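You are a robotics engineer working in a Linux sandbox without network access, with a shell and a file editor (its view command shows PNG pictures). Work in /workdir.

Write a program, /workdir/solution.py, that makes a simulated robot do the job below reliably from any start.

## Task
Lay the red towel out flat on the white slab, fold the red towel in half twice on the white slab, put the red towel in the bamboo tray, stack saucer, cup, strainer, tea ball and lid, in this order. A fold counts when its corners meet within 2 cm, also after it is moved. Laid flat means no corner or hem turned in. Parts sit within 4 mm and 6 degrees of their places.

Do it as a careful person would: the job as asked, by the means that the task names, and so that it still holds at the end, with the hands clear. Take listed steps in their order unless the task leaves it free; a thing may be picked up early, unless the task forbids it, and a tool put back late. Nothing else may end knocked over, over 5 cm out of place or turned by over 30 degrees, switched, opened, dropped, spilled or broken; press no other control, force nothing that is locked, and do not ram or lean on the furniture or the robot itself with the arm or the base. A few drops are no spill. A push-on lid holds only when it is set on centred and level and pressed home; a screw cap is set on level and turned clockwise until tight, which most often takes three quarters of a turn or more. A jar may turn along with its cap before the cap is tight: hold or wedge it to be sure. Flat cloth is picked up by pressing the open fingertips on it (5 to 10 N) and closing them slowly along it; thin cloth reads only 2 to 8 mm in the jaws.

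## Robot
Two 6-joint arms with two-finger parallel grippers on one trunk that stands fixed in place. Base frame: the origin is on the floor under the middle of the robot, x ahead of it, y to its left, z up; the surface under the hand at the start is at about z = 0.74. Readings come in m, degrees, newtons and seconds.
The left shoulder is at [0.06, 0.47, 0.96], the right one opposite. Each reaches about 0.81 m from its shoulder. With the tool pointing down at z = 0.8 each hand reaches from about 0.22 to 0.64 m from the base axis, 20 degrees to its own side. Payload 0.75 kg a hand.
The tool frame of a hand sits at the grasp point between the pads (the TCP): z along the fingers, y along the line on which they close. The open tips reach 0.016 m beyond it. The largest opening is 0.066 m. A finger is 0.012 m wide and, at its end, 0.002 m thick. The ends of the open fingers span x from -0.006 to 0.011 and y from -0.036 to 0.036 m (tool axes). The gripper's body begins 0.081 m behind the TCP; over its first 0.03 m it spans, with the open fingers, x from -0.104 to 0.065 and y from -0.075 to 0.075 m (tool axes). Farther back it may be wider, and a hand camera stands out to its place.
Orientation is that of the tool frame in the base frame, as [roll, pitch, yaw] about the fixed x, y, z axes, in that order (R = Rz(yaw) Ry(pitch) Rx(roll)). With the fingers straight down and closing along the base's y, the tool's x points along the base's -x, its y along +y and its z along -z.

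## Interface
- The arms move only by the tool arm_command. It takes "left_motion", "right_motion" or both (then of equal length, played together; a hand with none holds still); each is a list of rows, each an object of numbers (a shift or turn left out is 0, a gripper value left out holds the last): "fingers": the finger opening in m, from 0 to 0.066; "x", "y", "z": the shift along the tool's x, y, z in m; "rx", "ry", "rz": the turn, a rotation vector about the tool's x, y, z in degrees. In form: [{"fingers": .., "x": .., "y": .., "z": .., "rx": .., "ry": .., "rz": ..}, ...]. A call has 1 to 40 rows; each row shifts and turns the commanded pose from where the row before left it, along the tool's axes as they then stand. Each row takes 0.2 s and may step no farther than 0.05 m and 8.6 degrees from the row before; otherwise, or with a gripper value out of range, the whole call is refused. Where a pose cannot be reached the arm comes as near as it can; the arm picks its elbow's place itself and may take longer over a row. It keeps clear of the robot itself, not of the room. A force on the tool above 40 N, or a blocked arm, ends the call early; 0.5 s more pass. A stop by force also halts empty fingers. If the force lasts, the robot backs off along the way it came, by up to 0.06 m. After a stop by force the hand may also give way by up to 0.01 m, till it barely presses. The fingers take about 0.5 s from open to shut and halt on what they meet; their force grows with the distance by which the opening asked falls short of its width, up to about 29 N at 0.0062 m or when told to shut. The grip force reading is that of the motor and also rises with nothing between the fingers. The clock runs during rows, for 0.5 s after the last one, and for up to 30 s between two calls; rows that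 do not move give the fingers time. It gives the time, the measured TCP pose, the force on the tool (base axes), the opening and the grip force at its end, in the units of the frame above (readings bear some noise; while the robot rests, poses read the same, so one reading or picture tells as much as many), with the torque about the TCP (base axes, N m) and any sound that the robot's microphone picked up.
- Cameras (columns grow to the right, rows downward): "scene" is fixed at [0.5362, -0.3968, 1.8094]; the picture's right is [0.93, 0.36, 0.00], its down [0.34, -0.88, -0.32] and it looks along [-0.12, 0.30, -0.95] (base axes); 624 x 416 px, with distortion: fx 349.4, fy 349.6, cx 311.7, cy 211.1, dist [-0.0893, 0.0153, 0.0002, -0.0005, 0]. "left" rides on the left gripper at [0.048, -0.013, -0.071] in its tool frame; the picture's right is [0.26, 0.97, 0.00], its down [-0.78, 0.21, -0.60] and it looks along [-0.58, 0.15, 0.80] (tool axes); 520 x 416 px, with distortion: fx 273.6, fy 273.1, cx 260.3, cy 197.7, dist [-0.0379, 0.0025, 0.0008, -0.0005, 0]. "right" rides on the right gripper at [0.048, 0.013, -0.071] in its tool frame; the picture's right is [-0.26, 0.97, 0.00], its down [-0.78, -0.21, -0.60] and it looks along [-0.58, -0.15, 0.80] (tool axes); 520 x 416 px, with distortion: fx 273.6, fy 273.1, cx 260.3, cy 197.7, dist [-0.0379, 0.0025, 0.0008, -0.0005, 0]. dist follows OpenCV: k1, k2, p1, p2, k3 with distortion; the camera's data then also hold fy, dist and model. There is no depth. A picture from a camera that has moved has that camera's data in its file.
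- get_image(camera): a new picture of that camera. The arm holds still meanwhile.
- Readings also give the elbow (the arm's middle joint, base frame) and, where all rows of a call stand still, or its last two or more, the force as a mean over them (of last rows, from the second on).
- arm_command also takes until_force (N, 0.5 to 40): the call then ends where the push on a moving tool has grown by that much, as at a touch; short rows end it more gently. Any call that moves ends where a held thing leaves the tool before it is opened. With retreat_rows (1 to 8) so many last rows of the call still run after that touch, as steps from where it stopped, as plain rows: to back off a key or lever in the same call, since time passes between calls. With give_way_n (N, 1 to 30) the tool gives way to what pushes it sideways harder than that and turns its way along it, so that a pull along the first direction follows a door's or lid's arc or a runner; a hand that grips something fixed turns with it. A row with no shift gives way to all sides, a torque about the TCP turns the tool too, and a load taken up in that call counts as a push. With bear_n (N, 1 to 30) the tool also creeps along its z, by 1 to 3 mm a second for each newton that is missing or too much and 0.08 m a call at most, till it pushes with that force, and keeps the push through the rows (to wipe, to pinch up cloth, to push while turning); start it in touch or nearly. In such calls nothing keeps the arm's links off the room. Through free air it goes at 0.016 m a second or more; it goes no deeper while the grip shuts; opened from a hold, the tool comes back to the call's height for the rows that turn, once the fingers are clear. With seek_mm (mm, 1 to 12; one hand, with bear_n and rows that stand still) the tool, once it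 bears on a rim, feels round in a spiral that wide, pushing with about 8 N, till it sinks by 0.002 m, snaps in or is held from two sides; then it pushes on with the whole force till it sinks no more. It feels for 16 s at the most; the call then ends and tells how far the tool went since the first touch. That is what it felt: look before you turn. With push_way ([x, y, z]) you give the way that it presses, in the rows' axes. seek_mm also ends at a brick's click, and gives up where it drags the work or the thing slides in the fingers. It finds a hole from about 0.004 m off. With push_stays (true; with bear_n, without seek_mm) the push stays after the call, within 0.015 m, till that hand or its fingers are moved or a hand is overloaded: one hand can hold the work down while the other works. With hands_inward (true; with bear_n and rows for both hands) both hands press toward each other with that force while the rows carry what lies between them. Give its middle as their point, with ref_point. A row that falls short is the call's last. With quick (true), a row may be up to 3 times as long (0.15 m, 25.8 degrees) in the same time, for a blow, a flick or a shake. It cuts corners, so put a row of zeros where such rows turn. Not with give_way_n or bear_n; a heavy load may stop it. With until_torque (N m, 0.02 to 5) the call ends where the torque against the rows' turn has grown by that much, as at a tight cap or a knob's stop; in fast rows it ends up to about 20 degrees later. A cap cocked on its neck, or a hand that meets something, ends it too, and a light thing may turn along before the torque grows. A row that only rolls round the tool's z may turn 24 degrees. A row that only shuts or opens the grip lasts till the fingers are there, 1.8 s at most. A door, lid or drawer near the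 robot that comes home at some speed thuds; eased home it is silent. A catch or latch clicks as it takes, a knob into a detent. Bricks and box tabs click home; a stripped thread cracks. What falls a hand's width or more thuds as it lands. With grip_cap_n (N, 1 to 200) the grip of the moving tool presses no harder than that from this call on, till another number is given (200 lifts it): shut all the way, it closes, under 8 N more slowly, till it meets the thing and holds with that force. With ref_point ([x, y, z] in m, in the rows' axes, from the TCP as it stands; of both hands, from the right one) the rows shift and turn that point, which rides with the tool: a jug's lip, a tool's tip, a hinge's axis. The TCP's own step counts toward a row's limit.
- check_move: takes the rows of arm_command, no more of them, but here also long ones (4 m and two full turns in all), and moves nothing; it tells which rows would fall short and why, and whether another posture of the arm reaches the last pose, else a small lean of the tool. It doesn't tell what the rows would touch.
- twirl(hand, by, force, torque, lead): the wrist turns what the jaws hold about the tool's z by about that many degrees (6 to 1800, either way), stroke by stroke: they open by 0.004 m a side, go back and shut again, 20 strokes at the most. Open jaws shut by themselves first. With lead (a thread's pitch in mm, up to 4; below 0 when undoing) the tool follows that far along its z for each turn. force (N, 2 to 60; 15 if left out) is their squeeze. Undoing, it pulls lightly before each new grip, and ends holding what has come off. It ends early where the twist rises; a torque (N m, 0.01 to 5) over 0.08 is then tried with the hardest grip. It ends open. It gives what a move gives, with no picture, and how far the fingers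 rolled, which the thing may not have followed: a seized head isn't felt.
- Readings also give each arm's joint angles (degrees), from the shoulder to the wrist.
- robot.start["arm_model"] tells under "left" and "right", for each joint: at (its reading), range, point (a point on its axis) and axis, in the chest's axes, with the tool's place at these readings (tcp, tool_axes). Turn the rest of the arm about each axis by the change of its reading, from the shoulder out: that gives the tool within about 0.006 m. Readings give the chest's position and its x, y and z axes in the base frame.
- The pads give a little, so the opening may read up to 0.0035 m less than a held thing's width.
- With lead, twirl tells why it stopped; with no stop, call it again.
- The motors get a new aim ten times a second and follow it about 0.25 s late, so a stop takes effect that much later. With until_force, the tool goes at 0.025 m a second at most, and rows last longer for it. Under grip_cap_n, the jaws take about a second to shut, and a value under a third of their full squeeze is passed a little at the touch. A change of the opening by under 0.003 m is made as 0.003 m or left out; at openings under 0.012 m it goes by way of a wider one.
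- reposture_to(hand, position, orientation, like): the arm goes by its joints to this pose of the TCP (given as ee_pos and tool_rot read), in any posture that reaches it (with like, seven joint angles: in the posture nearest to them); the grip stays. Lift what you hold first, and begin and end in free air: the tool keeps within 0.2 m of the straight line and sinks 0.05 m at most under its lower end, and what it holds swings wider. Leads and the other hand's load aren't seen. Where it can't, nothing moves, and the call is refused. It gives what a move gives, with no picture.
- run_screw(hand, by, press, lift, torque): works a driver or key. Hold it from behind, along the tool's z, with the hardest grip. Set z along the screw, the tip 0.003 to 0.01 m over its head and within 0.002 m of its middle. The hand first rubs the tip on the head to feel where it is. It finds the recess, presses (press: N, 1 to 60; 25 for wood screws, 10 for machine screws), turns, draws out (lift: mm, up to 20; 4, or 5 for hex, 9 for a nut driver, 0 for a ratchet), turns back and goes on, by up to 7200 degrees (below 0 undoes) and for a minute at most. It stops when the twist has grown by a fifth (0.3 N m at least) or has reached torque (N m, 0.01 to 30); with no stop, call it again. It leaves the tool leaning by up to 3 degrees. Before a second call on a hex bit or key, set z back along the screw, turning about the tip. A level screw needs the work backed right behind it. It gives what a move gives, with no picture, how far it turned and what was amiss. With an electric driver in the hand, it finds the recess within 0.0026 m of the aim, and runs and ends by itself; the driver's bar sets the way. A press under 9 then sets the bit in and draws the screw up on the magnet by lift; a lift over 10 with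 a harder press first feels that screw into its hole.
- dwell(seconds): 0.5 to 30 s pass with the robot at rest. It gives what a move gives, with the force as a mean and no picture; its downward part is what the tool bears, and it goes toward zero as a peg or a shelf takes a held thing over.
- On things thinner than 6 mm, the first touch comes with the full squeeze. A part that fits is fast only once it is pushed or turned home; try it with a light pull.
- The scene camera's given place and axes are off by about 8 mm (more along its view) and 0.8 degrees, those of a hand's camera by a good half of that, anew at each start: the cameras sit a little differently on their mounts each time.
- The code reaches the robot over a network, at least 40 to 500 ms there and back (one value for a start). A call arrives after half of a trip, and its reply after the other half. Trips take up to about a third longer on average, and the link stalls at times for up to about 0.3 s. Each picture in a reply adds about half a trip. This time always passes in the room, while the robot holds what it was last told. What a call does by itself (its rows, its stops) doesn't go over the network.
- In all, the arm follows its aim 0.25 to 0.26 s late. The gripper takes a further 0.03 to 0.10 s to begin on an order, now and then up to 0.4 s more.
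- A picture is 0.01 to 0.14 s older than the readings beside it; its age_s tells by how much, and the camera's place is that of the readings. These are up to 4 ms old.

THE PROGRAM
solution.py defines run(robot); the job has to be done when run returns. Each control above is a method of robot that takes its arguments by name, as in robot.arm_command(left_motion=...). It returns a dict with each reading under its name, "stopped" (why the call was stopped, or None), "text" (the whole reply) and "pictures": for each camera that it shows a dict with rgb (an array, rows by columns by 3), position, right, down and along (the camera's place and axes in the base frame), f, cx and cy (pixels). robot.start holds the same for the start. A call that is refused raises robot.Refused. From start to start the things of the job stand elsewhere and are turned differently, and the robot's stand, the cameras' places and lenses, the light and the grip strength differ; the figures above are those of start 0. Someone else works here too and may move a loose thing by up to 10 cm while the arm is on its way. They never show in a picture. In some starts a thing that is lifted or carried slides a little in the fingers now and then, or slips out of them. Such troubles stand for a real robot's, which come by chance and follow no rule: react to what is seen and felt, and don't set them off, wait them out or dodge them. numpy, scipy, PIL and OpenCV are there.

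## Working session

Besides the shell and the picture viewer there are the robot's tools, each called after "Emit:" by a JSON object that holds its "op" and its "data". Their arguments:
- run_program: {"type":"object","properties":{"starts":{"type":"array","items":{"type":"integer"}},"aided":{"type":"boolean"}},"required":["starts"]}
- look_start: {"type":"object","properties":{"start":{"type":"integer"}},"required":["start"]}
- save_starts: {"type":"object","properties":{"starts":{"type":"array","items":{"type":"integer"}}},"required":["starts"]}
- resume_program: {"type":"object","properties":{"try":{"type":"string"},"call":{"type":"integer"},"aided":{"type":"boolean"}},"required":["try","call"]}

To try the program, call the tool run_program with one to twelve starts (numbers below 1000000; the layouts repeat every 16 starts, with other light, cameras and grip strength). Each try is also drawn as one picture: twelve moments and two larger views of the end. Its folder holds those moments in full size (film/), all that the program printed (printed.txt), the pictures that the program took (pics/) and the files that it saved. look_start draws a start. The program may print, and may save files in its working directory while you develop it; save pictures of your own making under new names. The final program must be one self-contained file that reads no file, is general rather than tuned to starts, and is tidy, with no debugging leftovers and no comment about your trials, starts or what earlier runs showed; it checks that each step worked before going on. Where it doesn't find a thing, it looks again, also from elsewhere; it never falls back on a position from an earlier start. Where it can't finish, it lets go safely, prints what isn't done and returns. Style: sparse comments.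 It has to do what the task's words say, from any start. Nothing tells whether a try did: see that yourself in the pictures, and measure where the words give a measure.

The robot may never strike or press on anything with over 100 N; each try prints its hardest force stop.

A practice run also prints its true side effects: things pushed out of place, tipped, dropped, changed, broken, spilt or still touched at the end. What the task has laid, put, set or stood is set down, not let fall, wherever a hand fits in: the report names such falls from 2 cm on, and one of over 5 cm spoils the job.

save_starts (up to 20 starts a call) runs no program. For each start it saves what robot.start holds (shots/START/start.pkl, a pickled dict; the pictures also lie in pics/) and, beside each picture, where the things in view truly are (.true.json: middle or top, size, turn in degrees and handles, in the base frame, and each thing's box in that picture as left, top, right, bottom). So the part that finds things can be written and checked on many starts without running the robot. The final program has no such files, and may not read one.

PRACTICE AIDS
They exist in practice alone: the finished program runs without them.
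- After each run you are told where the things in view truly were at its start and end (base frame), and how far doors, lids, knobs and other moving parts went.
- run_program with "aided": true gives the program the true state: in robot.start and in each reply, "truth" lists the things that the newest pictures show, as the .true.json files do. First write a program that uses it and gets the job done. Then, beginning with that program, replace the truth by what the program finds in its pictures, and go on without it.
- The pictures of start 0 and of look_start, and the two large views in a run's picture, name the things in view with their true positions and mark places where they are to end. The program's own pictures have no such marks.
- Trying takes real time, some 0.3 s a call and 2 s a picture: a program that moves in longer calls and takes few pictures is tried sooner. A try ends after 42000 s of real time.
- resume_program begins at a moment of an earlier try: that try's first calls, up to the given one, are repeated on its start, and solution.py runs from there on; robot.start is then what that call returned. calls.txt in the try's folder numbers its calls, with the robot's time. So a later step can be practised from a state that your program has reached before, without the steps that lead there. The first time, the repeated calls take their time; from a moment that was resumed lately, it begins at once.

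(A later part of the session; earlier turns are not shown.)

```bash
cd /workdir; ls; wc -l src/*.py; cat src/main.py; cat mk.sh; cat final.py
```

```text
__pycache__
after.py
an1.py
an2.py
an3.py
an4.py
an5.py
an6.py
an7.py
an8.py
bl.py
bl2.py
bl3.py
both.py
callat.py
cat2.py
chain.py
corners.pkl
corners.py
crop.py
cz.py
d1.py
d2.py
d3.py
dog.txt
dry.py
ears.py
ed.py
f1.py
f2.sh
final.py
first.py
first2.py
firsts.py
fz.py
g.py
hg.py
hp.py
hq.py
hs.py
hs2.py
hv.py
hz.py
ir.py
k1.py
k2.py
lay.py
lib.py
mk.sh
mont.py
moved.py
off.py
old
p10.py
p11.py
p12.py
p2.py
p3.py
p3.sh
p4.py
p5.py
p6.py
p7.py
p8.py
p9.py
packets.pkl
peaks.pkl
pick.py
pics
pin.py
pv.py
q1.py
q10.py
q11.py
q12.py
q13.py
q14.py
q15.py
q16.py
q17.py
q18.py
q19.py
q2.py
q3.py
q4.py
q5.py
q6.py
q7.py
q8.py
q9.py
raw.py
rq.py
runs
sc.py
sh.py
shots
solution.py
src
start0
sum.py
sum.sh
surveys.pkl
sw.py
t1.py
t10.py
t11.py
t12.py
t13.py
t14.py
t15.py
t16.py
t17.py
t2.py
t3.py
t4.py
t5.py
t6.py
t7.py
t8.py
t9.py
tl.py
tu.py
tv.py
v
variant.txt
wid.py
z.py
zh.py
zs.py
zz.py
   306 src/base.py
   118 src/calib.py
   120 src/cam.py
   163 src/cloth.py
   173 src/dev.py
    28 src/e1.py
    28 src/e10.py
    29 src/e11.py
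    33 src/e12.py
    15 src/e13.py
    29 src/e14.py
    27 src/e15.py
    30 src/e16.py
    32 src/e17.py
    23 src/e18.py
    20 src/e19.py
    53 src/e2.py
    17 src/e20.py
    15 src/e21.py
    38 src/e22.py
    29 src/e23.py
    23 src/e24.py
    11 src/e25.py
    31 src/e26.py
    21 src/e27.py
    13 src/e28.py
    16 src/e29.py
    17 src/e3.py
    23 src/e30.py
    23 src/e31.py
    16 src/e32.py
    36 src/e33.py
    14 src/e34.py
     4 src/e35.py
    26 src/e36.py
    18 src/e4.py
     7 src/e40.py
    10 src/e41.py
    24 src/e42.py
    17 src/e43.py
    37 src/e44.py
    15 src/e45.py
     7 src/e46.py
    26 src/e47.py
    38 src/e48.py
     7 src/e49.py
    44 src/e5.py
    21 src/e50.py
    28 src/e51.py
    31 src/e52.py
    34 src/e53.py
     8 src/e54.py
    25 src/e55.py
    46 src/e56.py
    13 src/e57.py
    23 src/e58.py
     9 src/e59.py
    53 src/e6.py
     9 src/e60.py
    18 src/e61.py
    20 src/e62.py
    10 src/e63.py
     9 src/e64.py
    14 src/e65.py
    22 src/e7.py
    35 src/e8.py
     8 src/e9.py
   402 src/flat.py
   123 src/fold.py
   173 src/fold_old.py
    57 src/main.py
   181 src/parts.py
   153 src/ridge.py
   313 src/tea.py
   311 src/tea_roll.py
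   159 src/towel.py
    74 src/tray.py
    73 src/x.py
  4305 total


# ---------------------------------------------------------------- the job

def put_towel_away(rig):
    """Lays the towel flat, folds and stows it, and starts over whenever a step has not come out well."""
    was_flat = False
    for attempt in range(16):
        if rig.last['clock'] > LIMIT: break #D
        folded_before, was_flat, rig.leeway = was_flat, False, 0.0003 * attempt
        try:
            slide_tray(rig, aside(rig), 0.025)
            corners = flatten(rig, folded_before or attempt % 3 == 2)
            t = truth(rig, reply=rig.seen); print('FLAT', t and t['lies_open'], t and t['top_z'], rig.last['clock']) #D
            was_flat = True
            return stow(rig, second_fold(rig, first_fold(rig, corners)))
        except MISHAPS:
            failed(rig) #D
            put_down(rig)
    raise Trouble('it did not come out neatly folded')


def return_tray(rig):
    if rig.tray_home:
        slide_tray(rig, rig.tray_home, 0.012)
        layers(rig, 'RESULT', *rig.tray_home, False) #D
    park(rig, [rig.right])


def let_go_safely(rig):
    try:
        if rig.left.load:
            set_down(rig, rig.left, rig.left.load[0].home)
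        put_down(rig)
    except MISHAPS:
        rig.left.load = None
        rig.fingers(rig.hands, OPEN)


def run(robot):
    rig = Rig(robot)
    rig = RIG #D
    steps = [(survey, 4, 'finding the slab, and with it the whole job'), (put_towel_away, 1, 'folding the towel into the tray'),
             (return_tray, 3, 'putting the tray back'), (stack, 3, 'stacking the tea things'), (park, 1, 'clearing the hands')]
    for step, tries, what in steps:
        for _ in range(tries):
            try:
                step(rig)
                break
            except MISHAPS as trouble:
                failed(rig) #D
                reason = str(trouble) or 'something slipped'
                let_go_safely(rig)
        else:
            print(f'Not done: {what} ({reason}).')
            if step is survey:
                return
#!/bin/bash
cd /workdir; f=""; for n in "$@"; do f="$f src/$n.py"; done; cat $f > solution.py; python3 -m py_compile solution.py && date
import re,ast,sys
names='base cam calib cloth towel ridge flat tray fold parts tea main'.split()
s=''.join(open(f'/workdir/src/{n}.py').read() for n in names)
s='\n'.join(l for l in s.split('\n') if not l.rstrip().endswith('#D'))
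s=re.sub(r'\n{4,}','\n\n\n',s).rstrip()+'\n'
out=sys.argv[1] if len(sys.argv)>1 else '/workdir/solution.py'
open(out,'w').write(s)
t=ast.parse(s)
words=re.findall(r'[A-Za-z_]\w*',s)
import collections,builtins; C=collections.Counter(words)
for n in ast.walk(t):
    if isinstance(n,(ast.FunctionDef,ast.ClassDef)) and C[n.name]<2: print('unused def',n.name)
    if isinstance(n,ast.Attribute) and isinstance(n.ctx,ast.Store) and not any(isinstance(m,ast.Attribute) and isinstance(m.ctx,ast.Load) and m.attr==n.attr for m in ast.walk(t)): print('unused attr',n.attr,n.lineno)
glob=set(dir(builtins))
for n in t.body:
    if isinstance(n,(ast.FunctionDef,ast.ClassDef)): glob.add(n.name)
    elif isinstance(n,(ast.Import,ast.ImportFrom)):
        for a in n.names:
            glob.add(a.asname or a.name)
            if C[a.asname or a.name]<2: print('unused import',a.name)
    else:
        for m in ast.walk(n):
            if isinstance(m,ast.Name) and isinstance(m.ctx,ast.Store):
                glob.add(m.id)
                if C[m.id]<2: print('unused global',m.id)
def funcs(b):
    for n in b:
        if isinstance(n,ast.FunctionDef): yield n
        elif isinstance(n,ast.ClassDef): yield from funcs(n.body)
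for f in funcs(t.body):
    st={m.id for m in ast.walk(f) if isinstance(m,ast.Name) and isinstance(m.ctx,ast.Store)}|{a.arg for m in ast.walk(f) if isinstance(m,ast.arguments) for a in m.args+m.kwonlyargs+[x for x in (m.vararg,m.kwarg) if x]}|{m.name for m in ast.walk(f) if isinstance(m,ast.FunctionDef) and m is not f}|{m.name for m in ast.walk(f) if isinstance(m,ast.ExceptHandler) and m.name}
    ld={m.id for m in ast.walk(f) if isinstance(m,ast.Name) and isinstance(m.ctx,ast.Load)}
    for x in ld-st-glob: print('UNDEFINED',x,'in',f.name)
    for x in st-ld-{'_','self'}: print('unused local',x,'in',f.name)
print(len(s.split('\n')),'lines; longest',max(map(len,s.split('\n'))),'; prints:',[l.strip()[:60] for l in s.split('\n') if 'print(' in l])
```

```bash
cd /workdir; cat src/fold.py
```

```text
# ---------------------------------------------------------------- folding

ASLANT = -50.0      # heading of the strip for the second fold
TOWARD = -95.0      # heading in which the packet is drawn into the tray


def folded(rig, top, size, yaw, leeway=0.0):
    """The towel as it lies, if it has this size all along its sides."""
    sheet = Sheet(top, size, yaw)
    least, most = {STRIP: ([[-0.0045], [-0.001]], [[0.0105], [0.014]]), PACKET: ([[-0.01], [-0.005]], [[0.0115], [0.0135]])}[size]
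    good = np.all(np.maximum(least - sheet.excess, sheet.excess - most) < leeway + rig.leeway)
    print('CHECK', good, (sheet.excess * 1000).round().astype(int).tolist()); t = layers(rig, 'FOLD', sheet.middle, sheet.yaw, False) #D
    if not good:
        raise Slip
    return sheet


def first_fold(rig, corners):
    """Pinches the towel up at the middles of its short edges and lays it down toward the robot. Gives the strip."""
    ridge = across(rig, corners[:2].mean(0), corners[2:].mean(0))
    layers(rig, 'flat', ridge.middle, ridge.yaw) #D
    ridge.take()
    ridge.hang(0.125, 30)
    ridge.lay([0.355, ridge.middle[1]], 180.0, 0.12, (45, 30, 25, ROLL))
    ridge.release()
    return folded(rig, stand_back(rig, 0.005), STRIP, 0.0)


def take_middle(rig, strip):
    """Turns the strip till both hands can pinch it up across its middle. Where they miss a layer, it is drawn smooth again."""
    centre = at([min(near_hem(rig) + 0.168, 0.456), -0.095], rig.table)
    for k, ahead in enumerate(V['es']):
        for _ in range(3):
            if abs(strip.yaw - ASLANT) > 4 or dist(strip.middle, centre) > 0.017:
                strip = turn_strip(rig, strip, centre, ASLANT)
        layers(rig, 'spun', strip.middle + ahead * direction(strip.yaw - 90), strip.yaw - 90, False); print('   excess', (strip.excess * 1000).round().astype(int).tolist()) #D
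        ridge = Ridge(rig, strip.middle + ahead * direction(strip.yaw - 90), strip.yaw - 90, {rig.left: 0.015 - SHORT / 4, rig.right: SHORT / 4 - 0.024}, 32)
        if ridge.pinch_both(0.005) and k:
            return ridge
        ridge.spread(0.045, 0.005)
        strip = Sheet(stand_back(rig, 0.004), STRIP, ASLANT)
    raise Slip


def second_fold(rig, strip):
    """Lifts the strip by its middle and lays it down with the fold left standing."""
    ridge = take_middle(rig, strip)
    ridge.tighten(0.003)
    ridge.tools = {h: tool(90 * h.side, 36) for h in rig.hands}
    ridge.lead([(0, 0.035, 0)])
    ridge.show('raised', [rig.right]) #D
    ridge.hang(0.178, 28)
    ridge.middle, ridge.yaw = at([0.35, min(-0.01, rig.border - 0.2)], rig.table), -172.0
    ridge.lead([(-0.15, 0.225, 0), (-0.02, 0.225, -35)], 0.02)      # bent to and fro, the layers hang close together
    ridge.lay(ridge.middle, ridge.yaw, 0.188, (50, 31, 18, 4), 0.011)
    ridge.show('laid', []) #D
    ridge.wheel((0.12, 0.064), -112.0, 0.014)
    ridge.show('steered', []) #D
    ridge.leave_standing()
    ridge.show('freed', [rig.right]) #D
    folded(rig, stand_back(rig, 0.005), PACKET, ridge.yaw)
    return ridge


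def take_fold(rig, ridge):
    """Takes the packet by its raised fold with one hand."""
    ridge = Ridge(rig, ridge.middle - 0.006 * direction(ridge.yaw), ridge.yaw, {rig.right: 0.0})
    path = [astride(0.8 * gap, 0.004, gap) for gap in np.linspace(0.048, 0.012, 6)]
    for _ in range(3):
        ridge.move([astride(0.046, height, 0.048) for height in (0.07, 0.015)])
        rig.settle([rig.right], 0.002)
        ridge.move([astride(0.046, 0.004, 0.048)], step=0.005, free=False)
        ridge.show('before') #D
        ridge.move(path, step=0.006, free=False)
        ridge.move([astride(0.002, 0.006, 0)] * 2, free=False)
        ridge.show('shut'); print('   grip', rig.right.grip) #D
        if holds(rig.right):
            break
        ridge.middle = ridge.middle - 0.006 * direction(ridge.yaw)
    squeeze(rig, [rig.right])
    return ridge


def even_out(rig, ridge):
    """Laying shifts the layers against each other. Lifted in level jaws till only their ends rest, they slide back."""
    ridge = take_fold(rig, ridge)
    ridge.lead([(0, 0.025, 48), (0, 0.04, 60), (-0.008, 0.06, 72), (-0.022, 0.08, 84), (-0.048, 0.11, 90), (-0.076, 0.14, 92), (-0.094, 0.159, 92)], rest=2, free=False)
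    ridge.show('lifted', []) #D
    ridge.middle = ridge.middle + 0.012 * direction(ridge.yaw)
    ridge.lead([(-0.055, 0.11, 90), (-0.025, 0.08, 84), (-0.005, 0.04, 60), (0.005, 0.014, ROLL), (0, 0.014, 0)], free=False)
    ridge.leave_standing()
    ridge.show('evened', []) #D
    return ridge


def pat(rig, packet, floor):
    """Presses down the pile of corners."""
    h, inward = rig.right, inward_at(packet.corners, 1)
    spot = at(packet.corners[1] + V.get('pin', 0.02) * inward, rig.table + floor)
    R = h.ease(spot, tool(h.bearing(spot) + wrap(heading(inward) + 90 - h.bearing(spot), 180)))
    rig.go({h: [(spot + height * UP, R, V.get('pgap', 0.02)) for height in (0.08, 0.03)]})
    rig.go({h: (spot,)}, step=0.006, free=False)
    rig.go({h: (spot,)}, rest=2, press=V.get('N', 5))
    layers(rig, 'pressed', packet.corners[1], packet.yaw); rig.look(h, 'pressed') #D
    rig.go({h: (spot + 0.06 * UP, R)}, step=0.012)
    layers(rig, 'patted', packet.corners[1], packet.yaw); rig.look(h, 'patted') #D


def stow(rig, ridge):
    """Draws the packet into the tray over the near rim."""
    centre, yaw = find_tray(rig)
    ridge = take_fold(rig, ridge)
    ridge.steer(centre - 0.2 * direction(yaw), yaw, (0.02, 0.035, 0.05, 0.05), ROLL)
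    ridge.show('entry') #D
    ridge.middle = centre
    ridge.lead([(-0.04, 0.05, ROLL), (0.02, 0.04, ROLL), (0.08, 0.014, ROLL)])
    ridge.show('down') #D
    ridge.middle = centre + 0.08 * direction(yaw) + 0.008 * UP
    ridge.release()
    rig.go({rig.right: (*carry(rig.right, centre + [-0.08, 0.035, 0.25], -22, 0), OPEN)}, rest=1)
    return folded(rig, with_towel(Top(rig.look(rig.right), centre + 0.012 * UP, 0.2, 0.001)), PACKET, yaw, 0.0025)
```

```bash
cd /workdir; cat src/base.py src/e62.py; cat variant.txt
```

```text
from functools import cached_property

import numpy as np
import cv2
from scipy import ndimage
from scipy.spatial.transform import Rotation as Rot

TIP = np.array([0.003, 0.0, 0.016])     # middle of the fingertips, tool axes
UPPER, FORE, WRIST = np.array([0.0595, 0.0, 0.3]), 0.3, 0.2
LOW = np.radians([-170, -100, 24, -170, 16, -172])
HIGH = np.radians([170, 68, 174, 170, 123, 172])
BAND = np.radians([0.12, 0.7, 0.4, 0.25, 0.22, 0.15])      # how far friction holds a joint behind its order
STIFF = np.array([45.0, 160, 140, 12, 35, 12])              # N m a radian
BODY_BALLS = [(x, y, -0.089, 0.017) for x in (-0.014, 0.014) for y in (-0.06, -0.03, 0, 0.03, 0.06)] + \
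             [(-0.085, 0, -0.115, 0.031), (-0.045, 0, -0.125, 0.02), (0, 0, -0.125, 0.032), (0, 0, -0.16, 0.032)]
FINGER_BALLS = [(0.003, 0.001, 0.011, 0.006), (0.002, 0.005, -0.004, 0.011), (0.001, 0.008, -0.027, 0.018), (0, 0.008, -0.055, 0.027)]
SHUT_FINGERS = np.array([(x, s * y, z) for s in (-1, 1) for xs, y, z in (((-2, 9), 4, 16), ((-12, 14), 17, -14), ((-28, 26), 42, -45)) for x in xs]) / 1000
OPEN = 0.066
SLAB = (0.4, 0.5)
UP = np.array([0.0, 0.0, 1.0])


class Trouble(Exception):
    pass


class Slip(Exception):
    pass


MISHAPS = (Slip, Trouble, ValueError, IndexError, TypeError, cv2.error)     # the last ones come of pictures that show too little


# ---------------------------------------------------------------- geometry

def unit(v):
    v = np.asarray(v, float)
    return v / max(np.linalg.norm(v), 1e-9)


def dist(a, b):
    return float(np.linalg.norm(np.asarray(a)[:2] - np.asarray(b)[:2]))


def heading(v):
    return np.degrees(np.arctan2(v[1], v[0]))


def direction(deg):
    return np.array([np.cos(np.radians(deg)), np.sin(np.radians(deg)), 0.0])


def wrap(angle, period=360.0):
    return (angle + period / 2) % period - period / 2


def at(p, z):
    return np.array([p[0], p[1], z], float)


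def about_y(a):
    c, s = np.cos(a), np.sin(a)
    return np.array([[c, 0, s], [0, 1, 0], [-s, 0, c]])


def about_z(a):
    c, s = np.cos(a), np.sin(a)
    return np.array([[c, -s, 0], [s, c, 0], [0, 0, 1]])


def turned(vector):
    return cv2.Rodrigues(np.array(vector, float))[0]


def turn_between(Ra, Rb):
    return Rot.from_matrix(Ra.T @ Rb).as_rotvec()


def tool(yaw, tilt=0.0, spin=0.0):
    """Fingers down, leaning by tilt toward the heading yaw and closing across it, then spun about their own axis."""
    return about_z(np.radians(yaw)) @ about_y(np.radians(180 - tilt)) @ about_z(np.radians(spin))


# ---------------------------------------------------------------- arms

class Hand:
    """Poses are those of the fingertips' middle; joint vectors are in radians, without the offsets the motors don't see."""

    def __init__(self, name, start):
        self.name, self.side = name, 1.0 if name == 'left' else -1.0
        self.shoulder = np.array(start['chest position'], float) + start['arm_model'][name]['point'][1]
        self.offset, self.shift = np.zeros(6), np.zeros(3)
        self.mount = self.load = None
        self.read(start)
        self.order = self.aim = self.slack = self.q

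    def links(self, q):
        upper = about_z(q[0]) @ about_y(q[1])
        fore = upper @ about_y(q[2])
        R = fore @ about_z(q[3]) @ about_y(q[4]) @ about_z(q[5])
        elbow = self.shoulder + self.shift + upper @ UPPER
        wrist = elbow + FORE * fore[:, 2]
        return elbow, wrist, wrist + WRIST * R[:, 2], R

    def forward(self, q):
        _, _, tcp, R = self.links(q)
        return tcp + R @ TIP, R

    def inverse(self, tip, R, near):
        w = tip - R @ TIP - WRIST * R[:, 2] - self.shoulder - self.shift
        upper, crook = np.linalg.norm(UPPER), np.arctan2(UPPER[0], UPPER[2])
        bend = np.arccos(np.clip((w @ w - upper ** 2 - FORE ** 2) / (2 * upper * FORE), -1, 1))
        rise = np.arctan2(np.hypot(w[0], w[1]), w[2]) - np.arctan2(FORE * np.sin(bend), upper + FORE * np.cos(bend))
        arm = [np.arctan2(w[1], w[0]), rise - crook, bend + crook]
        M = (about_z(arm[0]) @ about_y(arm[1] + arm[2])).T @ R
        a, b, c = np.arctan2(M[1, 2], M[0, 2]), np.arccos(np.clip(M[2, 2], -1, 1)), np.arctan2(M[2, 1], -M[2, 0])
        return near + wrap(np.array(arm + [a, b, c]) - near, 2 * np.pi)

    def read(self, reply):
        n, s = self.name, -self.side
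        j = reply[n + '_joint angles']
        R = Rot.from_euler('xyz', reply[n + '_tool_rot'], degrees=True).as_matrix()
        rough = np.radians([s * j[0], j[1], j[3], s * j[4], j[5], s * j[6]])
        fine = self.inverse(reply[n + '_ee_pos'] + self.shift + R @ TIP, R, rough)
        self.q = fine if np.abs(fine - rough).max() < 0.01 else rough
        self.gap, self.grip = reply[n + '_finger_gap'], reply[n + '_grip_force']
        self.force = np.array(reply[n + '_ft_force'], float) #D

    def order_for(self, aim, gain=1.0):
        """The order that brings the joints to aim: friction holds each a dead band behind its order, at slack."""
        change = aim - self.slack
        moves = np.abs(change) > 0.15 * BAND
        self.slack = np.where(moves, self.slack + change, self.slack)
        self.order = np.where(moves, self.slack + np.sign(change) * BAND - (1 - gain) * change, self.order)
        self.aim = aim
        return self.order

    def row(self, a, b):
        (_, _, p, R), (_, _, p2, R2) = self.links(a), self.links(b)
        return [*map(float, R.T @ (p2 - p)), *map(float, np.degrees(turn_between(R, R2)))]

    def pushing(self, q, force):
        """The aim at which the soft joints push with this force where the fingertips are held up at q."""
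        tip = self.forward(q)[0]
        return q + np.array([(self.forward(q + 1e-4 * e)[0] - tip) @ force for e in np.eye(6)]) / 1e-4 / STIFF

    @property
    def pose(self):
        return self.forward(self.q + self.offset)

    @property
    def tip(self):
        return self.pose[0]

    @property
    def goal(self):
        return self.forward(self.aim + self.offset)

    def bearing(self, p):
        return heading(np.asarray(p)[:2] - self.shoulder[:2])

    def reaches(self, tip, R, spare=0.0):
        q = self.inverse(np.asarray(tip, float), R, np.array([0, 0, 1, 0, 1.0, 0]))
        return bool(np.all(q > LOW + np.radians(spare)) and np.all(q < HIGH - np.radians(spare)))

    def tilt_for(self, tip, yaw, wish=0.0):
        """The tilt nearest to wish with which tip is reached with ease, or None."""
        tilts = sorted(np.arange(-45.0, 80.0), key=lambda t: abs(t - wish))
        return next((t for t in tilts if self.reaches(tip, tool(yaw, t), 4)), None)

    def lean(self, tip, yaw=None, wish=0.0):
        yaw = self.bearing(tip) if yaw is None else yaw
        tilt = self.tilt_for(tip, yaw, wish)
        if tilt is None:
            raise Trouble(f'the {self.name} hand does not reach {np.round(tip, 2)}')
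        return tool(yaw, tilt)

    def ease(self, tip, R, spare=4.0):
        """R, leant toward or away from the shoulder by as little as the reach needs."""
        axis = np.cross(direction(self.bearing(tip)), UP)
        for tilt in sorted(np.radians(np.arange(-60.0, 80.0, 2)), key=abs):
            if self.reaches(tip, turned(tilt * axis) @ R, spare):
                return turned(tilt * axis) @ R
        raise Trouble(f'the {self.name} hand does not reach {np.round(tip, 2)}')

    def balls(self, tip, R, gap=OPEN):
        """Centres and radii of balls that fill the hand and the forearm."""
        fingers = [(x, s * (gap / 2 + y), z, r) for s in (-1, 1) for x, y, z, r in FINGER_BALLS]
        own = np.array(BODY_BALLS + fingers + [(0.05, -0.013 * self.side, -0.073, 0.017)])
        elbow, wrist, tcp, _ = self.links(self.inverse(np.asarray(tip, float), R, np.array([0, 0, 1, 0, 1.0, 0])))
        return np.r_[tcp + own[:, :3] @ R.T, np.linspace(wrist, elbow, 7)], np.r_[own[:, 3], [0.035] * 7]


def space(a, b):
    """Least distance between two sets of balls."""
    return float((np.linalg.norm(a[0][:, None] - b[0], axis=2) - a[1][:, None] - b[1]).min())


class Rig:
    def __init__(self, robot):
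        self.robot = robot
        self.left, self.right = Hand('left', robot.start), Hand('right', robot.start)
        self.hands = (self.left, self.right)
        self.last = robot.start
        self.table = 0.74
        self.scene = self.slab = self.slab_yaw = self.border = self.tray_home = None
        self.white, self.leeway = {}, 0.0

    def command(self, **arguments):
        """True if all rows were played."""
        try:
            self.last = self.robot.arm_command(**arguments)
        except self.robot.Refused:
            print('!! refused', sys.exc_info()[1]) #D
            return False
        for h in self.hands:
            h.read(self.last)
        return not (self.last['stopped'] or 'short by' in self.last['text'])

    def spacing(self, steps):
        states = {h: steps.get(h, (h.q, None)) for h in self.hands}
        return space(*(h.balls(*h.forward(q + h.offset), opening or h.gap) for h, (q, opening) in states.items()))

    def send(self, tracks, free=True, gain=1.0, **options):
        """tracks: hand -> [(joints, opening)], one a row. True if all rows were played."""
        rows, longest = {h: [] for h in tracks}, np.array([0.045, 7.8]) * (3.28 if options.get('quick') else 1)
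        if min(self.spacing(dict(zip(tracks, steps))) for steps in zip(*tracks.values())) < min(self.spacing({}) - 0.004, 0):
            raise Trouble('the hands would meet')
        for steps in zip(*tracks.values()):
            before = {h: h.order for h in tracks}
            moves = {h: h.order_for(aim, gain) - before[h] for h, (aim, _) in zip(tracks, steps)}
            for n in range(1, 200):
                parts = [[h.row(before[h] + moves[h] * k / n, before[h] + moves[h] * (k + 1) / n) for k in range(n)] for h in tracks]
                if np.all(np.linalg.norm(np.reshape(parts, (-1, 2, 3)), axis=2) < longest):
                    break
            for h, own, (_, opening) in zip(tracks, parts, steps):
                grip = {} if opening is None else {'fingers': float(np.clip(opening, 0, OPEN))}
                rows[h] += [dict(zip(('x', 'y', 'z', 'rx', 'ry', 'rz'), row), **grip) for row in own]
        played = all(self.command(**{h.name + '_motion': r[k:k + 40] for h, r in rows.items()}, **options) for k in range(0, len(rows[h]), 40))
        for h in tracks:
            if not played:
                h.order = h.aim = h.slack = h.q
            elif free:
                h.order, h.slack = h.order + h.q - h.slack, h.q
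        return played

    def go(self, goals, step=0.03, turn=6.0, rest=0, press=0.0, slant=0.0, **options):
        """goals: hand -> (tip, rotation, opening) or a list of such; None keeps a value. The hands move together."""
        goals = {h: g if isinstance(g, list) else [g] for h, g in goals.items()}
        tracks = {h: [] for h in goals}
        now = {h: h.goal for h in goals}
        for k in range(len(next(iter(goals.values())))):
            legs, n = {}, 1
            for h, g in goals.items():
                tip, R, opening = (tuple(g[k]) + (None, None))[:3]
                tip, R = now[h][0] if tip is None else np.asarray(tip, float), now[h][1] if R is None else R
                legs[h] = (*now[h], tip, turn_between(now[h][1], R), opening)
                n = max(n, np.linalg.norm(tip - now[h][0]) / step, np.degrees(np.linalg.norm(legs[h][3])) / turn)
                now[h] = (tip, R)
            n = int(np.ceil(n - 1e-6))
            for h, (a, Ra, b, w, opening) in legs.items():
                for i in range(1, n + 1):
                    near, tip = (tracks[h][-1][0] if tracks[h] else h.aim) + h.offset, a + (b - a) * i / n
                    q = h.inverse(tip, h.ease(tip, Ra @ turned(w * i / n), 0), near)
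                    tracks[h].append((q - h.offset, opening))
        if press:
            tracks, options['free'] = {h: [(h.pushing(q, press * (slant - UP)), opening) for q, opening in t] for h, t in tracks.items()}, False
        return self.send({h: t + [t[-1]] * rest for h, t in tracks.items()}, **options)

    def settle(self, hands, within=0.0015, tries=3, height=None):
        """Repeats the last aim till the fingertips are there, within that much aside and that height."""
        for _ in range(tries):
            off = [h for h in hands if dist(h.tip, h.goal[0]) > within or abs(h.tip[2] - h.goal[0][2]) > (height or within)]
            if off:
                self.send({h: [(h.aim, None)] * 2 for h in off}, gain=0.5)

    def fingers(self, hands, opening, **options):
        """Moves only the fingers, and waits till they stand."""
        for _ in range(6):
            before = [h.gap for h in hands]
            self.command(**{h.name + '_motion': [{'fingers': float(opening)}] for h in hands}, **options)
            if all(abs(h.gap - gap) < 0.0004 or abs(h.gap - opening) < 0.001 for h, gap in zip(hands, before)):
                break

    def picture(self, camera):
        return self.robot.get_image(camera=camera)['pictures'][camera]

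    def look(self, hand=None):
        return self.place(View(self.picture(hand.name if hand else 'scene'), hand))

    def place(self, view):
        hand = view.hand
        if self.scene is None:
            return view
        view.white = self.white[hand]
        view.clear = np.ones(view.rgb.shape[:2], np.uint8)
        if hand:
            _, _, tcp, R = hand.links(hand.q + hand.offset)
            view.p, view.R = tcp + R @ hand.mount[0], R @ hand.mount[1]
            if hand.gap > 0.02:
                view.clear[hand.fingers] = 0
            else:
                cv2.fillConvexPoly(view.clear, cv2.convexHull(view.pixels(tcp + SHUT_FINGERS @ R.T).astype(np.int32)), 0)
        else:
            view.p, view.R = self.scene
        return view

LIMIT, HARD, TEA = 1100, 1600, 0
class Stop(BaseException): pass
_sb = stand_back
def stand_back(rig, *a):
    if rig.last['clock'] > HARD and not a: raise Stop
    return _sb(rig, *a)
_stack = stack
def stack(rig):
    if rig.last['clock'] < TEA or CUP.home is not None: _stack(rig)
_run = run
def run(robot):
    global RIG
    dog = threading.Timer(8000, lambda: (save(start=robot.start, start0=rig.start0, state=keep(rig)), os._exit(3))); dog.daemon = True; dog.start()
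    rig = RIG = Rig(robot); rig.start0 = robot.start
    try:
        _run(robot); rig.look(None, 'end')
        if robot.start.get('truth') and LID.placed: tea_report(rig)
    except Stop: print('STOP')
    finally: save(start=robot.start, start0=rig.start0, state=keep(rig))
```

```bash
cd /workdir; cat src/ridge.py src/tray.py; sed -n 1,200p src/cloth.py
```

```text
# ---------------------------------------------------------------- lifting the towel by a line

ROLL = 36.0
PRESS = 4.5


class Ridge:
    """A line of the towel across the heading yaw, which each hand pinches up at its place to the left of the middle."""

    def __init__(self, rig, middle, yaw, places, lean=0.0):
        self.rig, self.middle, self.yaw, self.places = rig, at(middle, rig.table), yaw, places
        self.tools = {}
        for h, left in places.items():
            inward = -np.copysign(90, left - 0.001)
            tilt = h.tilt_for(self.middle + left * direction(yaw + 90), yaw + inward, lean)
            self.tools[h] = tool(inward, 20 if tilt is None else tilt)

    def poses(self, ahead, height, roll=0.0):
        """The jaws stand across the line, and the fingers point back by roll."""
        poses = {}
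        for h, left in self.places.items():
            p = self.middle + ahead * direction(self.yaw) + left * direction(self.yaw + 90) + height * UP
            poses[h] = p, h.ease(p, about_z(np.radians(self.yaw)) @ about_y(np.radians(roll)) @ self.tools[h], 2)
        return poses

    def move(self, path, **options):
        """Along a path of (way ahead, height, roll, gap). Cloth that shifts in the jaws may stop a call."""
        for _ in range(4):
            if self.rig.go({h: [(*self.poses(*point[:3])[h], point[3]) for point in path] for h in self.places}, **options):
                break
            path = path[min(np.argmin([abs(point[3] - h.gap) for point in path]) for h in self.places):]

    def lead(self, path, step=0.014, **options):
        draw(self.rig, [self.poses(*point) for point in path], step=step, **options)

    def land(self, gap, floor):
        self.move([(0, height, 0, gap) for height in (0.07, 0.025)])
        self.move([(0, floor + 0.01, 0, gap)], step=0.006)
        self.rig.settle(list(self.places), 0.0015, height=0.005)
        self.move([(0, floor, 0, gap)], step=0.005, free=False)
        for h in self.places: print('   down', h.name, ((h.tip - h.goal[0]) @ about_z(np.radians(self.yaw)) * 1000).round(1), 'tilt %.0f' % np.degrees(np.arccos(-h.pose[1][2, 2]))) #D

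    def shut(self, floor, press=2.0):
        self.move([(0, floor, 0, 0)] * 2, press=press, grip_cap_n=200)
        print('   shut', [(h.gap, h.grip) for h in self.places]) #D
        squeeze(self.rig, list(self.places))
        self.show('pinched', []); print('   grip', [h.grip for h in self.places]) #D

    def pinch(self, gap, floor, press=PRESS):
        """Gathers the cloth that lies in this gap."""
        self.land(gap, floor)
        self.move([(0, floor, 0, w) for w in (gap, *np.arange(gap, 0.016, -0.0053), 0.014)], press=press)
        self.shut(floor, min(press, 2))

    def pinch_both(self, floor):
        """Pinches up two layers. The jaws close slowly while the cloth slides sideways, so the table can't hold the lower one back."""
        self.land(0.045, floor)
        self.rig.look(self.rig.right, 'seg') #D
        goals, start, aside = {h: [] for h in self.places}, self.middle, direction(self.yaw - 90)
        for row, way in enumerate(np.r_[0, np.linspace(0, 0.052, 13)]):
            self.middle = start + way * aside
            for h, pose in self.poses(0, floor).items():
                goals[h].append((*pose, 0.045 if row < 3 else 0.014))
        self.rig.go(goals, press=8, slant=0.2 * aside, grip_cap_n=7)
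        print('   drifted', [(h.gap, h.force[2], ((h.tip - self.poses(0, floor)[h][0]) @ about_z(np.radians(self.yaw)) * 1000).round(1)) for h in self.places]) #D
        self.move([(0, floor, 0, 0.014)] * 2, press=PRESS)
        self.shut(floor)
        self.rig.look(self.rig.right, 'seg') #D
        return all(least < h.gap < 0.006 for h, least in zip(self.places, (0.0025, 0.00345)))

    def spread(self, gap, floor, press=PRESS):
        """Undoes a pinch."""
        self.move([(0, floor, 0, w) for w in np.linspace(0.014, gap, 7)], press=press)
        self.move([(0, height, 0, gap) for height in (0.025, 0.07)], step=0.012)

    def take(self, floor=0.001):
        """Pinches up a single layer and draws it taut."""
        for _ in range(3):
            self.pinch(0.047, floor)
            if all(0.0007 < h.gap < 0.0052 for h in self.places):
                return self.tighten(0.006)
            self.spread(0.047, floor)
        raise Slip

    def peel(self, floor):
        """Pinches up the top layer of folded cloth: under a light touch the lower ones stay. True if that worked."""
        for _ in range(3):
            self.pinch(0.047, floor, 1.0)
            gaps = [h.gap for h in self.places]
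            if 0.0007 < min(gaps) and max(gaps) < 0.0028:
                return True
            self.spread(0.047, floor, 2.0)
            floor += 0.0015 * (max(gaps) >= 0.0028) - 0.0025 * (min(gaps) <= 0.0007)
            self.tighten(-0.012 * (max(gaps) >= 0.0028))
        return False

    def tighten(self, by):
        self.places = {h: left - by * h.side for h, left in self.places.items()}

    def hang(self, length, roll=0.0):
        """Lifts the ridge backward, which drags the front half clear of the table without curling it."""
        self.lead([(-back * length, up * length, back * roll) for back, up in ((0.06, 0.2), (0.27, 0.5), (0.54, 0.75), (0.77, 0.9), (0.85, 1.15))])

    def lay(self, end, yaw, length, rolls, low=0.006):
        """Lays the hanging cloth down, so fast at first that it streams behind and lands with its hems trailing."""
        self.middle, self.yaw = at(end, self.rig.table), yaw
        back, height = -0.125 - 0.9 * length, 0.012 + 1.12 * length
        swing = [(back + 0.12, height - 0.058, rolls[1]), (back + 0.215, 0.84 * length - 0.063, rolls[2])]
        self.lead([(back, height + rise, rolls[0]) for rise in (0.01, 0)], 0.02, rest=3)
        self.show('hang', []); t = self.rig.last['clock'] #D
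        self.lead(swing, 0.15, turn=25, quick=True)
        print('   flung %.1f' % (self.rig.last['clock'] - t)); self.show('touch', []) #D
        self.lead(np.linspace(swing[1], [0, low, rolls[3]], 4)[1:], 0.016)

    def steer(self, end, yaw, heights, roll):
        """Draws the ridge along the table to end, turning it to this heading on the way."""
        path = []
        for self.middle, self.yaw, height in zip(*(np.linspace(a, b, len(heights) + 1)[1:] for a, b in ((self.middle, end), (self.yaw, yaw))), heights):
            path.append(self.poses(0, height, roll))
        draw(self.rig, path, step=0.012, turn=4, free=False)

    def wheel(self, pivot, yaw, height):
        """Draws the ridge round a point (behind it, to its left) to this heading."""
        arm, path = np.array([pivot[0], -pivot[1], 0]), []
        centre = self.middle - about_z(np.radians(self.yaw)) @ arm
        for self.yaw in np.linspace(self.yaw, yaw, 6)[1:]:
            self.middle = centre + about_z(np.radians(self.yaw)) @ arm
            path.append(self.poses(0, height))
        draw(self.rig, path, step=0.012, turn=4, free=False)

    def release(self):
        self.move([astride(out, 0.006 + rise, gap) for gap, out, rise in
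                   ((0.012, 0, 0), (0.03, 0, 0), (0.03, 0.018, 0.002), (0.03, 0.036, 0.01), (0.03, 0.042, 0.06))], step=0.01, free=False)

    def leave_standing(self):
        self.move([(gap / 2, 0.014, 0, gap) for gap in (0.012, 0.03, 0.05)] + [(0.025, 0.08, 0, 0.05)], step=0.012, free=False)

    def show(self, tag, hands=True): #D
        layers(self.rig, tag, self.middle, self.yaw) #D
        for h in (self.places if hands is True else hands): self.rig.look(h, tag) #D


def across(rig, left, right):
    """The ridge between these points of the short edges."""
    middle, yaw, width = edge_between(left, right)
    return Ridge(rig, middle, yaw + 180, {h: (0.027 - width / 2) * h.side for h in rig.hands})


def astride(ahead, height, gap):
    """The rolled jaws with their lower fingertip there."""
    return ahead - np.cos(np.radians(ROLL)) * gap / 2, height + np.sin(np.radians(ROLL)) * gap / 2, ROLL, gap


# ---------------------------------------------------------------- the tray

TRAY, WALL = (0.26, 0.2), 0.007


def find_box(top, mask, size):
    """Centre and heading of the rectangle of this size that mask fills best, and how well (1 at most)."""
    n = len(mask)
    inner = tuple(int(round(s / top.step)) | 1 for s in size[::-1])
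    outer = tuple(s + 2 * int(0.012 / top.step) for s in inner)
    best = (-1.0, None, 0.0)
    for steps in (np.arange(-88.0, 90, 4), np.arange(-3, 3.1, 0.5)):
        for yaw in best[2] + steps:
            M = cv2.getRotationMatrix2D((n / 2, n / 2), -yaw, 1)
            level = cv2.warpAffine(mask.astype(np.float32), M, (n, n))
            a, b = (cv2.boxFilter(level, -1, k, normalize=False, borderType=cv2.BORDER_CONSTANT) for k in (inner, outer))
            score = a / np.prod(inner) - 0.5 * (b - a) / (np.prod(outer) - np.prod(inner))
            if score.max() > best[0]:
                spot = np.argwhere(score > score.max() - 0.005).mean(0)
                best = (score.max(), top.places(cv2.invertAffineTransform(M) @ [spot[1], spot[0], 1]), yaw)
    return best[1], wrap(best[2] + 30, 180) - 30, best[0]


def tray_in(view, around):
    top = Top(view, around + 0.018 * UP, 0.4, 0.003)
    wood = top.seen & bamboo(cv2.GaussianBlur(top.rgb, (0, 0), 1))
    filled = ndimage.binary_fill_holes(top.shaped(wood | top.cloth, cv2.MORPH_CLOSE, 0.012))
    filled &= ndimage.distance_transform_edt(~top.shaped(wood, cv2.MORPH_OPEN, 0.009)) * top.step < 0.09
    centre, yaw, fit = find_box(top, np.where(top.seen, filled * (1 - 0.3 * top.cloth), 0.4), TRAY)
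    print('   tray', centre, yaw, round(fit, 2)) #D
    return (at(centre, around[2]), yaw) if fit > 0.55 else None


def find_tray(rig):
    """Centre of the tray and heading of its long side."""
    h, beside = rig.right, rig.slab - [0, 0.38, 0]
    rough = tray_in(rig.look(), beside)
    spots = [rough[0] if rough else beside, beside + [0.1, -0.12, 0], beside + [0, 0.15, 0]]
    for _ in range(6):
        spot = spots.pop(0)
        rig.go({h: (*carry(h, spot + [-0.08, 0, 0.33], 0, 0), OPEN)}, rest=1)
        found = tray_in(rig.look(h), spot)
        if found and dist(found[0], spot) < 0.04:
            return found
        spots = [found[0]] + spots if found else spots + [spot]
    raise Trouble('the tray was not found')


def slide_tray(rig, goal, within):
    """Draws the tray by the middle of its right rim to goal (centre, heading)."""
    h = rig.right
    for _ in range(5):
        now = find_tray(rig)
        if dist(now[0], goal[0]) < within and abs(now[1] - goal[1]) < 6:
            return
        stages = [[a + share * (b - a) for a, b in zip(now, goal)] for share in np.linspace(0, 1, 5)]
        (p, R), *path = [(c - (TRAY[1] - WALL) / 2 * direction(yaw + 90) + 0.011 * UP, tool(yaw)) for c, yaw in stages]
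        rig.go({h: [(p + 0.1 * UP, R, 0.036), (p + 0.03 * UP,)]})
        rig.settle([h], 0.003)
        rig.go({h: (p,)}, step=0.012, free=False)
        rig.fingers([h], 0)
        if 0.003 < h.gap < 0.012:
            rig.tray_home = rig.tray_home or now
            rig.go({h: [(p + 0.002 * UP, R) for p, R in path]}, step=0.02, turn=4, free=False)
        rig.fingers([h], 0.024)
        rig.go({h: (h.goal[0] + 0.1 * UP,)})
    raise Trouble('the tray could not be moved')


def aside(rig):
    """The tray's place while the towel is worked on."""
    return np.array([max(rig.slab[0] - 0.1, 0.36), min(-0.52, rig.slab[1] - 0.48), rig.table]), TOWARD


# ---------------------------------------------------------------- seeing the towel

LONG, SHORT = 0.39, 0.27
STRIP, PACKET = (LONG, SHORT / 2), (SHORT / 2, LONG / 2)


def redness(rgb):
    r, g, b = np.moveaxis(rgb, -1, 0)
    return (r - g - 1.35 * np.maximum(g - b, 0)) / (r + 0.08)


class Top:
    """What a view shows of a level square, as seen from above: rows run along x, columns along y."""

    def __init__(self, view, centre, half, step):
        self.step, self.origin = step, np.asarray(centre, float) - [half, half, 0]
        n = int(2 * half / step)
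        pixels = view.pixels(self.places(np.stack(np.meshgrid(np.arange(n), np.arange(n)), -1))).astype(np.float32)
        self.rgb = cv2.remap(view.rgb, pixels, None, cv2.INTER_LINEAR).astype(np.float32) / view.white
        self.seen = cv2.remap(view.clear, pixels, None, cv2.INTER_NEAREST) > 0

    @cached_property
    def open(self):
        return self.shaped(self.seen, cv2.MORPH_ERODE, 0.008)

    @cached_property
    def red(self):
        return redness(self.rgb)

    @cached_property
    def cloth(self):
        pink = self.shaped((self.red > 0.075) & (self.rgb[..., 0] - self.rgb[..., 1] > 0.03) & self.seen, cv2.MORPH_OPEN, 0.002)
        red = self.shaped(pink & (self.red > 0.3), cv2.MORPH_OPEN, 0.004)
        return ndimage.binary_fill_holes(ndimage.binary_propagation(red, mask=self.shaped(pink, cv2.MORPH_CLOSE, 0.012)))

    @cached_property
    def points(self):
        return self.places(np.argwhere(self.cloth)[:, ::-1])

    @cached_property
    def rim(self):
        """Points of the cloth's outline where it is in plain view, and the ways into the cloth from them."""
        pieces = [np.zeros((2, 0, 3))]
        for line in self.outlines():
            inward = np.cross(UP, np.roll(line, -5, 0) - np.roll(line, 5, 0)) / 0.01
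            pieces.append(np.array([line, inward])[:, self.value(self.open, line) > 0.99])
        return np.concatenate(pieces, 1)

    def shaped(self, mask, how, width):
        n = int(width / self.step) | 1
        disc = cv2.getStructuringElement(cv2.MORPH_ELLIPSE, (n, n))
        return cv2.morphologyEx(mask.astype(np.uint8), how, disc, borderType=cv2.BORDER_CONSTANT, borderValue=0) > 0

    def places(self, pixels):
        pixels = np.asarray(pixels, float)
        return self.origin + self.step * np.stack([pixels[..., 1], pixels[..., 0], 0 * pixels[..., 0]], -1)

    def pixels(self, places):
        return (np.asarray(places, float) - self.origin)[..., 1::-1] / self.step

    def value(self, image, places):
        return sample(image.astype(np.float32), self.pixels(places))

    def outlines(self):
        """Of each piece of cloth, counter-clockwise, a point a millimetre."""
        for line in cv2.findContours(self.cloth.astype(np.uint8), cv2.RETR_EXTERNAL, cv2.CHAIN_APPROX_NONE)[0]:
            if cv2.contourArea(line) * self.step ** 2 > 5e-4:
                line = self.places(ndimage.gaussian_filter1d(line[:, 0].astype(float), 0.8, axis=0, mode='wrap'))
                line = np.r_[line, line[:1]]
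                way = np.r_[0, np.cumsum(np.linalg.norm(np.diff(line, axis=0), axis=1))]
                yield np.array([np.interp(np.arange(0, way[-1], 0.001), way, k) for k in line.T]).T

    def grain(self, places):
        """Heading of the stripes there, up to a quarter turn, and how clear it is."""
        smooth = cv2.GaussianBlur(self.red, (0, 0), 0.0008 / self.step)
        slope = self.value(cv2.Sobel(smooth, -1, 0, 1), places) + 1j * self.value(cv2.Sobel(smooth, -1, 1, 0), places)
        total = np.sum(slope ** 4 / (np.abs(slope) ** 2 + 1e-9))
        return np.degrees(np.angle(total)) / 4, abs(total) / (np.sum(np.abs(slope) ** 2) + 1e-9)


def angles_of(line, span):
    """The inner angle at each point of an outline, between the points that many before and after it."""
    ahead, behind = np.roll(line, -span, 0) - line, np.roll(line, span, 0) - line
    return np.degrees(np.arctan2(np.cross(ahead, behind)[:, 2], np.sum(ahead * behind, 1))) % 360


def straight(points):
    """Middle and direction of the line through the points, and how far they stray from it."""
    middle = points.mean(0)
    way = np.linalg.svd(points - middle)[2][0]
    way *= np.sign(way @ (points[-1] - points[0]))
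    return middle, way, float(np.sqrt(np.mean(np.cross(points - middle, way)[:, 2] ** 2)))


class Corner:
    """Where two straight edges of the outline meet. flaw is under 1 for a corner of the towel; ear is how much of its tip is missing."""

    def __init__(self, top, line, k):
        legs = [line[(k + s * np.arange(16, 46)) % len(line)] for s in (1, -1)]
        legs = [leg[top.value(top.open, leg) > 0.99] for leg in legs]
        self.flaw, self.point = np.inf, line[k]
        if min(map(len, legs)) < 12:
            return
        (p, a, bent_a), (q, b, bent_b) = map(straight, legs)
        self.point = p + a * np.cross(q - p, b)[2] / (np.cross(a, b)[2] + 1e-9)
        self.inward = unit(a + b)
        self.ear = float(np.linalg.norm(line - self.point, axis=1).min())
        steps = np.arange(0.008, 0.05, 0.001)
        inside = self.point + steps[:, None, None] * a + steps[:, None] * b
        grain, clear = top.grain(inside[top.value(top.cloth & top.open, inside) > 0.99])
        self.flaws = np.array([abs(np.degrees(np.arccos(np.clip(a @ b, -1, 1))) - 90) / 20, max(bent_a, bent_b) / 0.002, self.ear / 0.022,
                               abs(wrap(grain - heading(self.inward) - 45, 90)) / 14, (1 - clear) / 0.7])
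        self.flaw = float(self.flaws.max() + 0.1 * self.flaws.sum()) / 1.3


def find_corners(top):
    found = []
    for line in top.outlines():
        angle = angles_of(line, 28)
        peaks = (angle < 135) & (angle == ndimage.minimum_filter1d(angle, 35, mode='wrap')) & (top.value(top.open, line) > 0.99)
        found += [Corner(top, line, k) for k in np.nonzero(peaks)[0]]
    return sorted((c for c in found if c.flaw < 3), key=lambda c: c.flaw)


def box_of(top):
    """Corners of the least rectangle round the cloth, counter-clockwise."""
    box = np.array([at(p, top.origin[2]) for p in cv2.boxPoints(cv2.minAreaRect(top.points[:, :2].astype(np.float32)))])
    return box if np.cross(box[1] - box[0], box[2] - box[1])[2] > 0 else box[::-1]


class Sheet:
    """The cloth as a four-cornered shape of this size (across, along the heading about yaw).

    Corners run counter-clockwise from the far left one, and each side follows its corner.
    lack is what each side falls short of its length, waist the same between the sides (along, across); depth runs through the middle."""

    def __init__(self, top, size=(LONG, SHORT), yaw=0.0):
        line, box = max(top.outlines(), key=len), box_of(top)
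        self.share = len(top.points) * top.step ** 2 / np.prod(size)
        self.yaw = yaw + wrap(heading(box[1] - box[0]) - yaw, 90)
        ends = [int(np.argmax(line @ direction(self.yaw + turn))) for turn in (45, 135, 225, 315)]
        sides = [np.roll(line, -a, 0)[:(b - a) % len(line) + 1] - line[a] for a, b in zip(ends, np.roll(ends, -1))]
        self.corners, self.angles = line[ends], ndimage.minimum_filter1d(angles_of(line, 20), 9, mode='wrap')[ends]
        self.lack = np.tile(size[::-1], 2) - [np.linalg.norm(side[-1]) for side in sides]
        self.dents = np.array([np.abs(np.cross(side, unit(side[-1]))[:, 2]).max() for side in sides])
        self.lines = [straight(start + side[len(side) // 6:len(side) - len(side) // 6])[:2] for start, side in zip(self.corners, sides)]
        self.waist = [size[1 - k] - abs((self.lines[1 - k][0] - self.lines[3 - k][0]) @ direction(self.yaw + 90 * k)) for k in (0, 1)]
        far = line - self.lines[3][0]
        self.depth = np.cross(self.lines[3][1], far)[np.abs(far @ self.lines[3][1]) < 0.03, 2].max(initial=0)
        k = int(size[0] > size[1])
        self.yaw = yaw + wrap(heading(self.lines[k][1] - self.lines[k + 2][1]) - yaw, 90)
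        self.middle = at(sum((self.lines[1 - k][0] + self.lines[3 - k][0]) @ way / 2 * way for k in (0, 1) for way in [direction(self.yaw + 90 * k)]), line[0, 2])
        along, across = (line @ about_z(np.radians(self.yaw))).T[:2]
        self.excess = np.array([[np.ptp(a[np.abs(b - spot) < 0.008]) - length for spot in np.linspace(b.max() - 0.022, b.min() + 0.022, 7)]
                                for a, b, length in ((along, across, size[1]), (across, along, size[0]))])
        print('   sheet %.3f yaw %.0f' % (self.share, self.yaw), self.angles.round(), (self.lack * 1000).round(), (self.dents * 1000).round(), (np.array(self.waist) * 1000).round(), round(self.depth * 1000)) #D


def edge_between(left, right):
    """Middle, heading into the cloth and width."""
    return (left + right) / 2, heading(left - right) - 90, dist(left, right)
```

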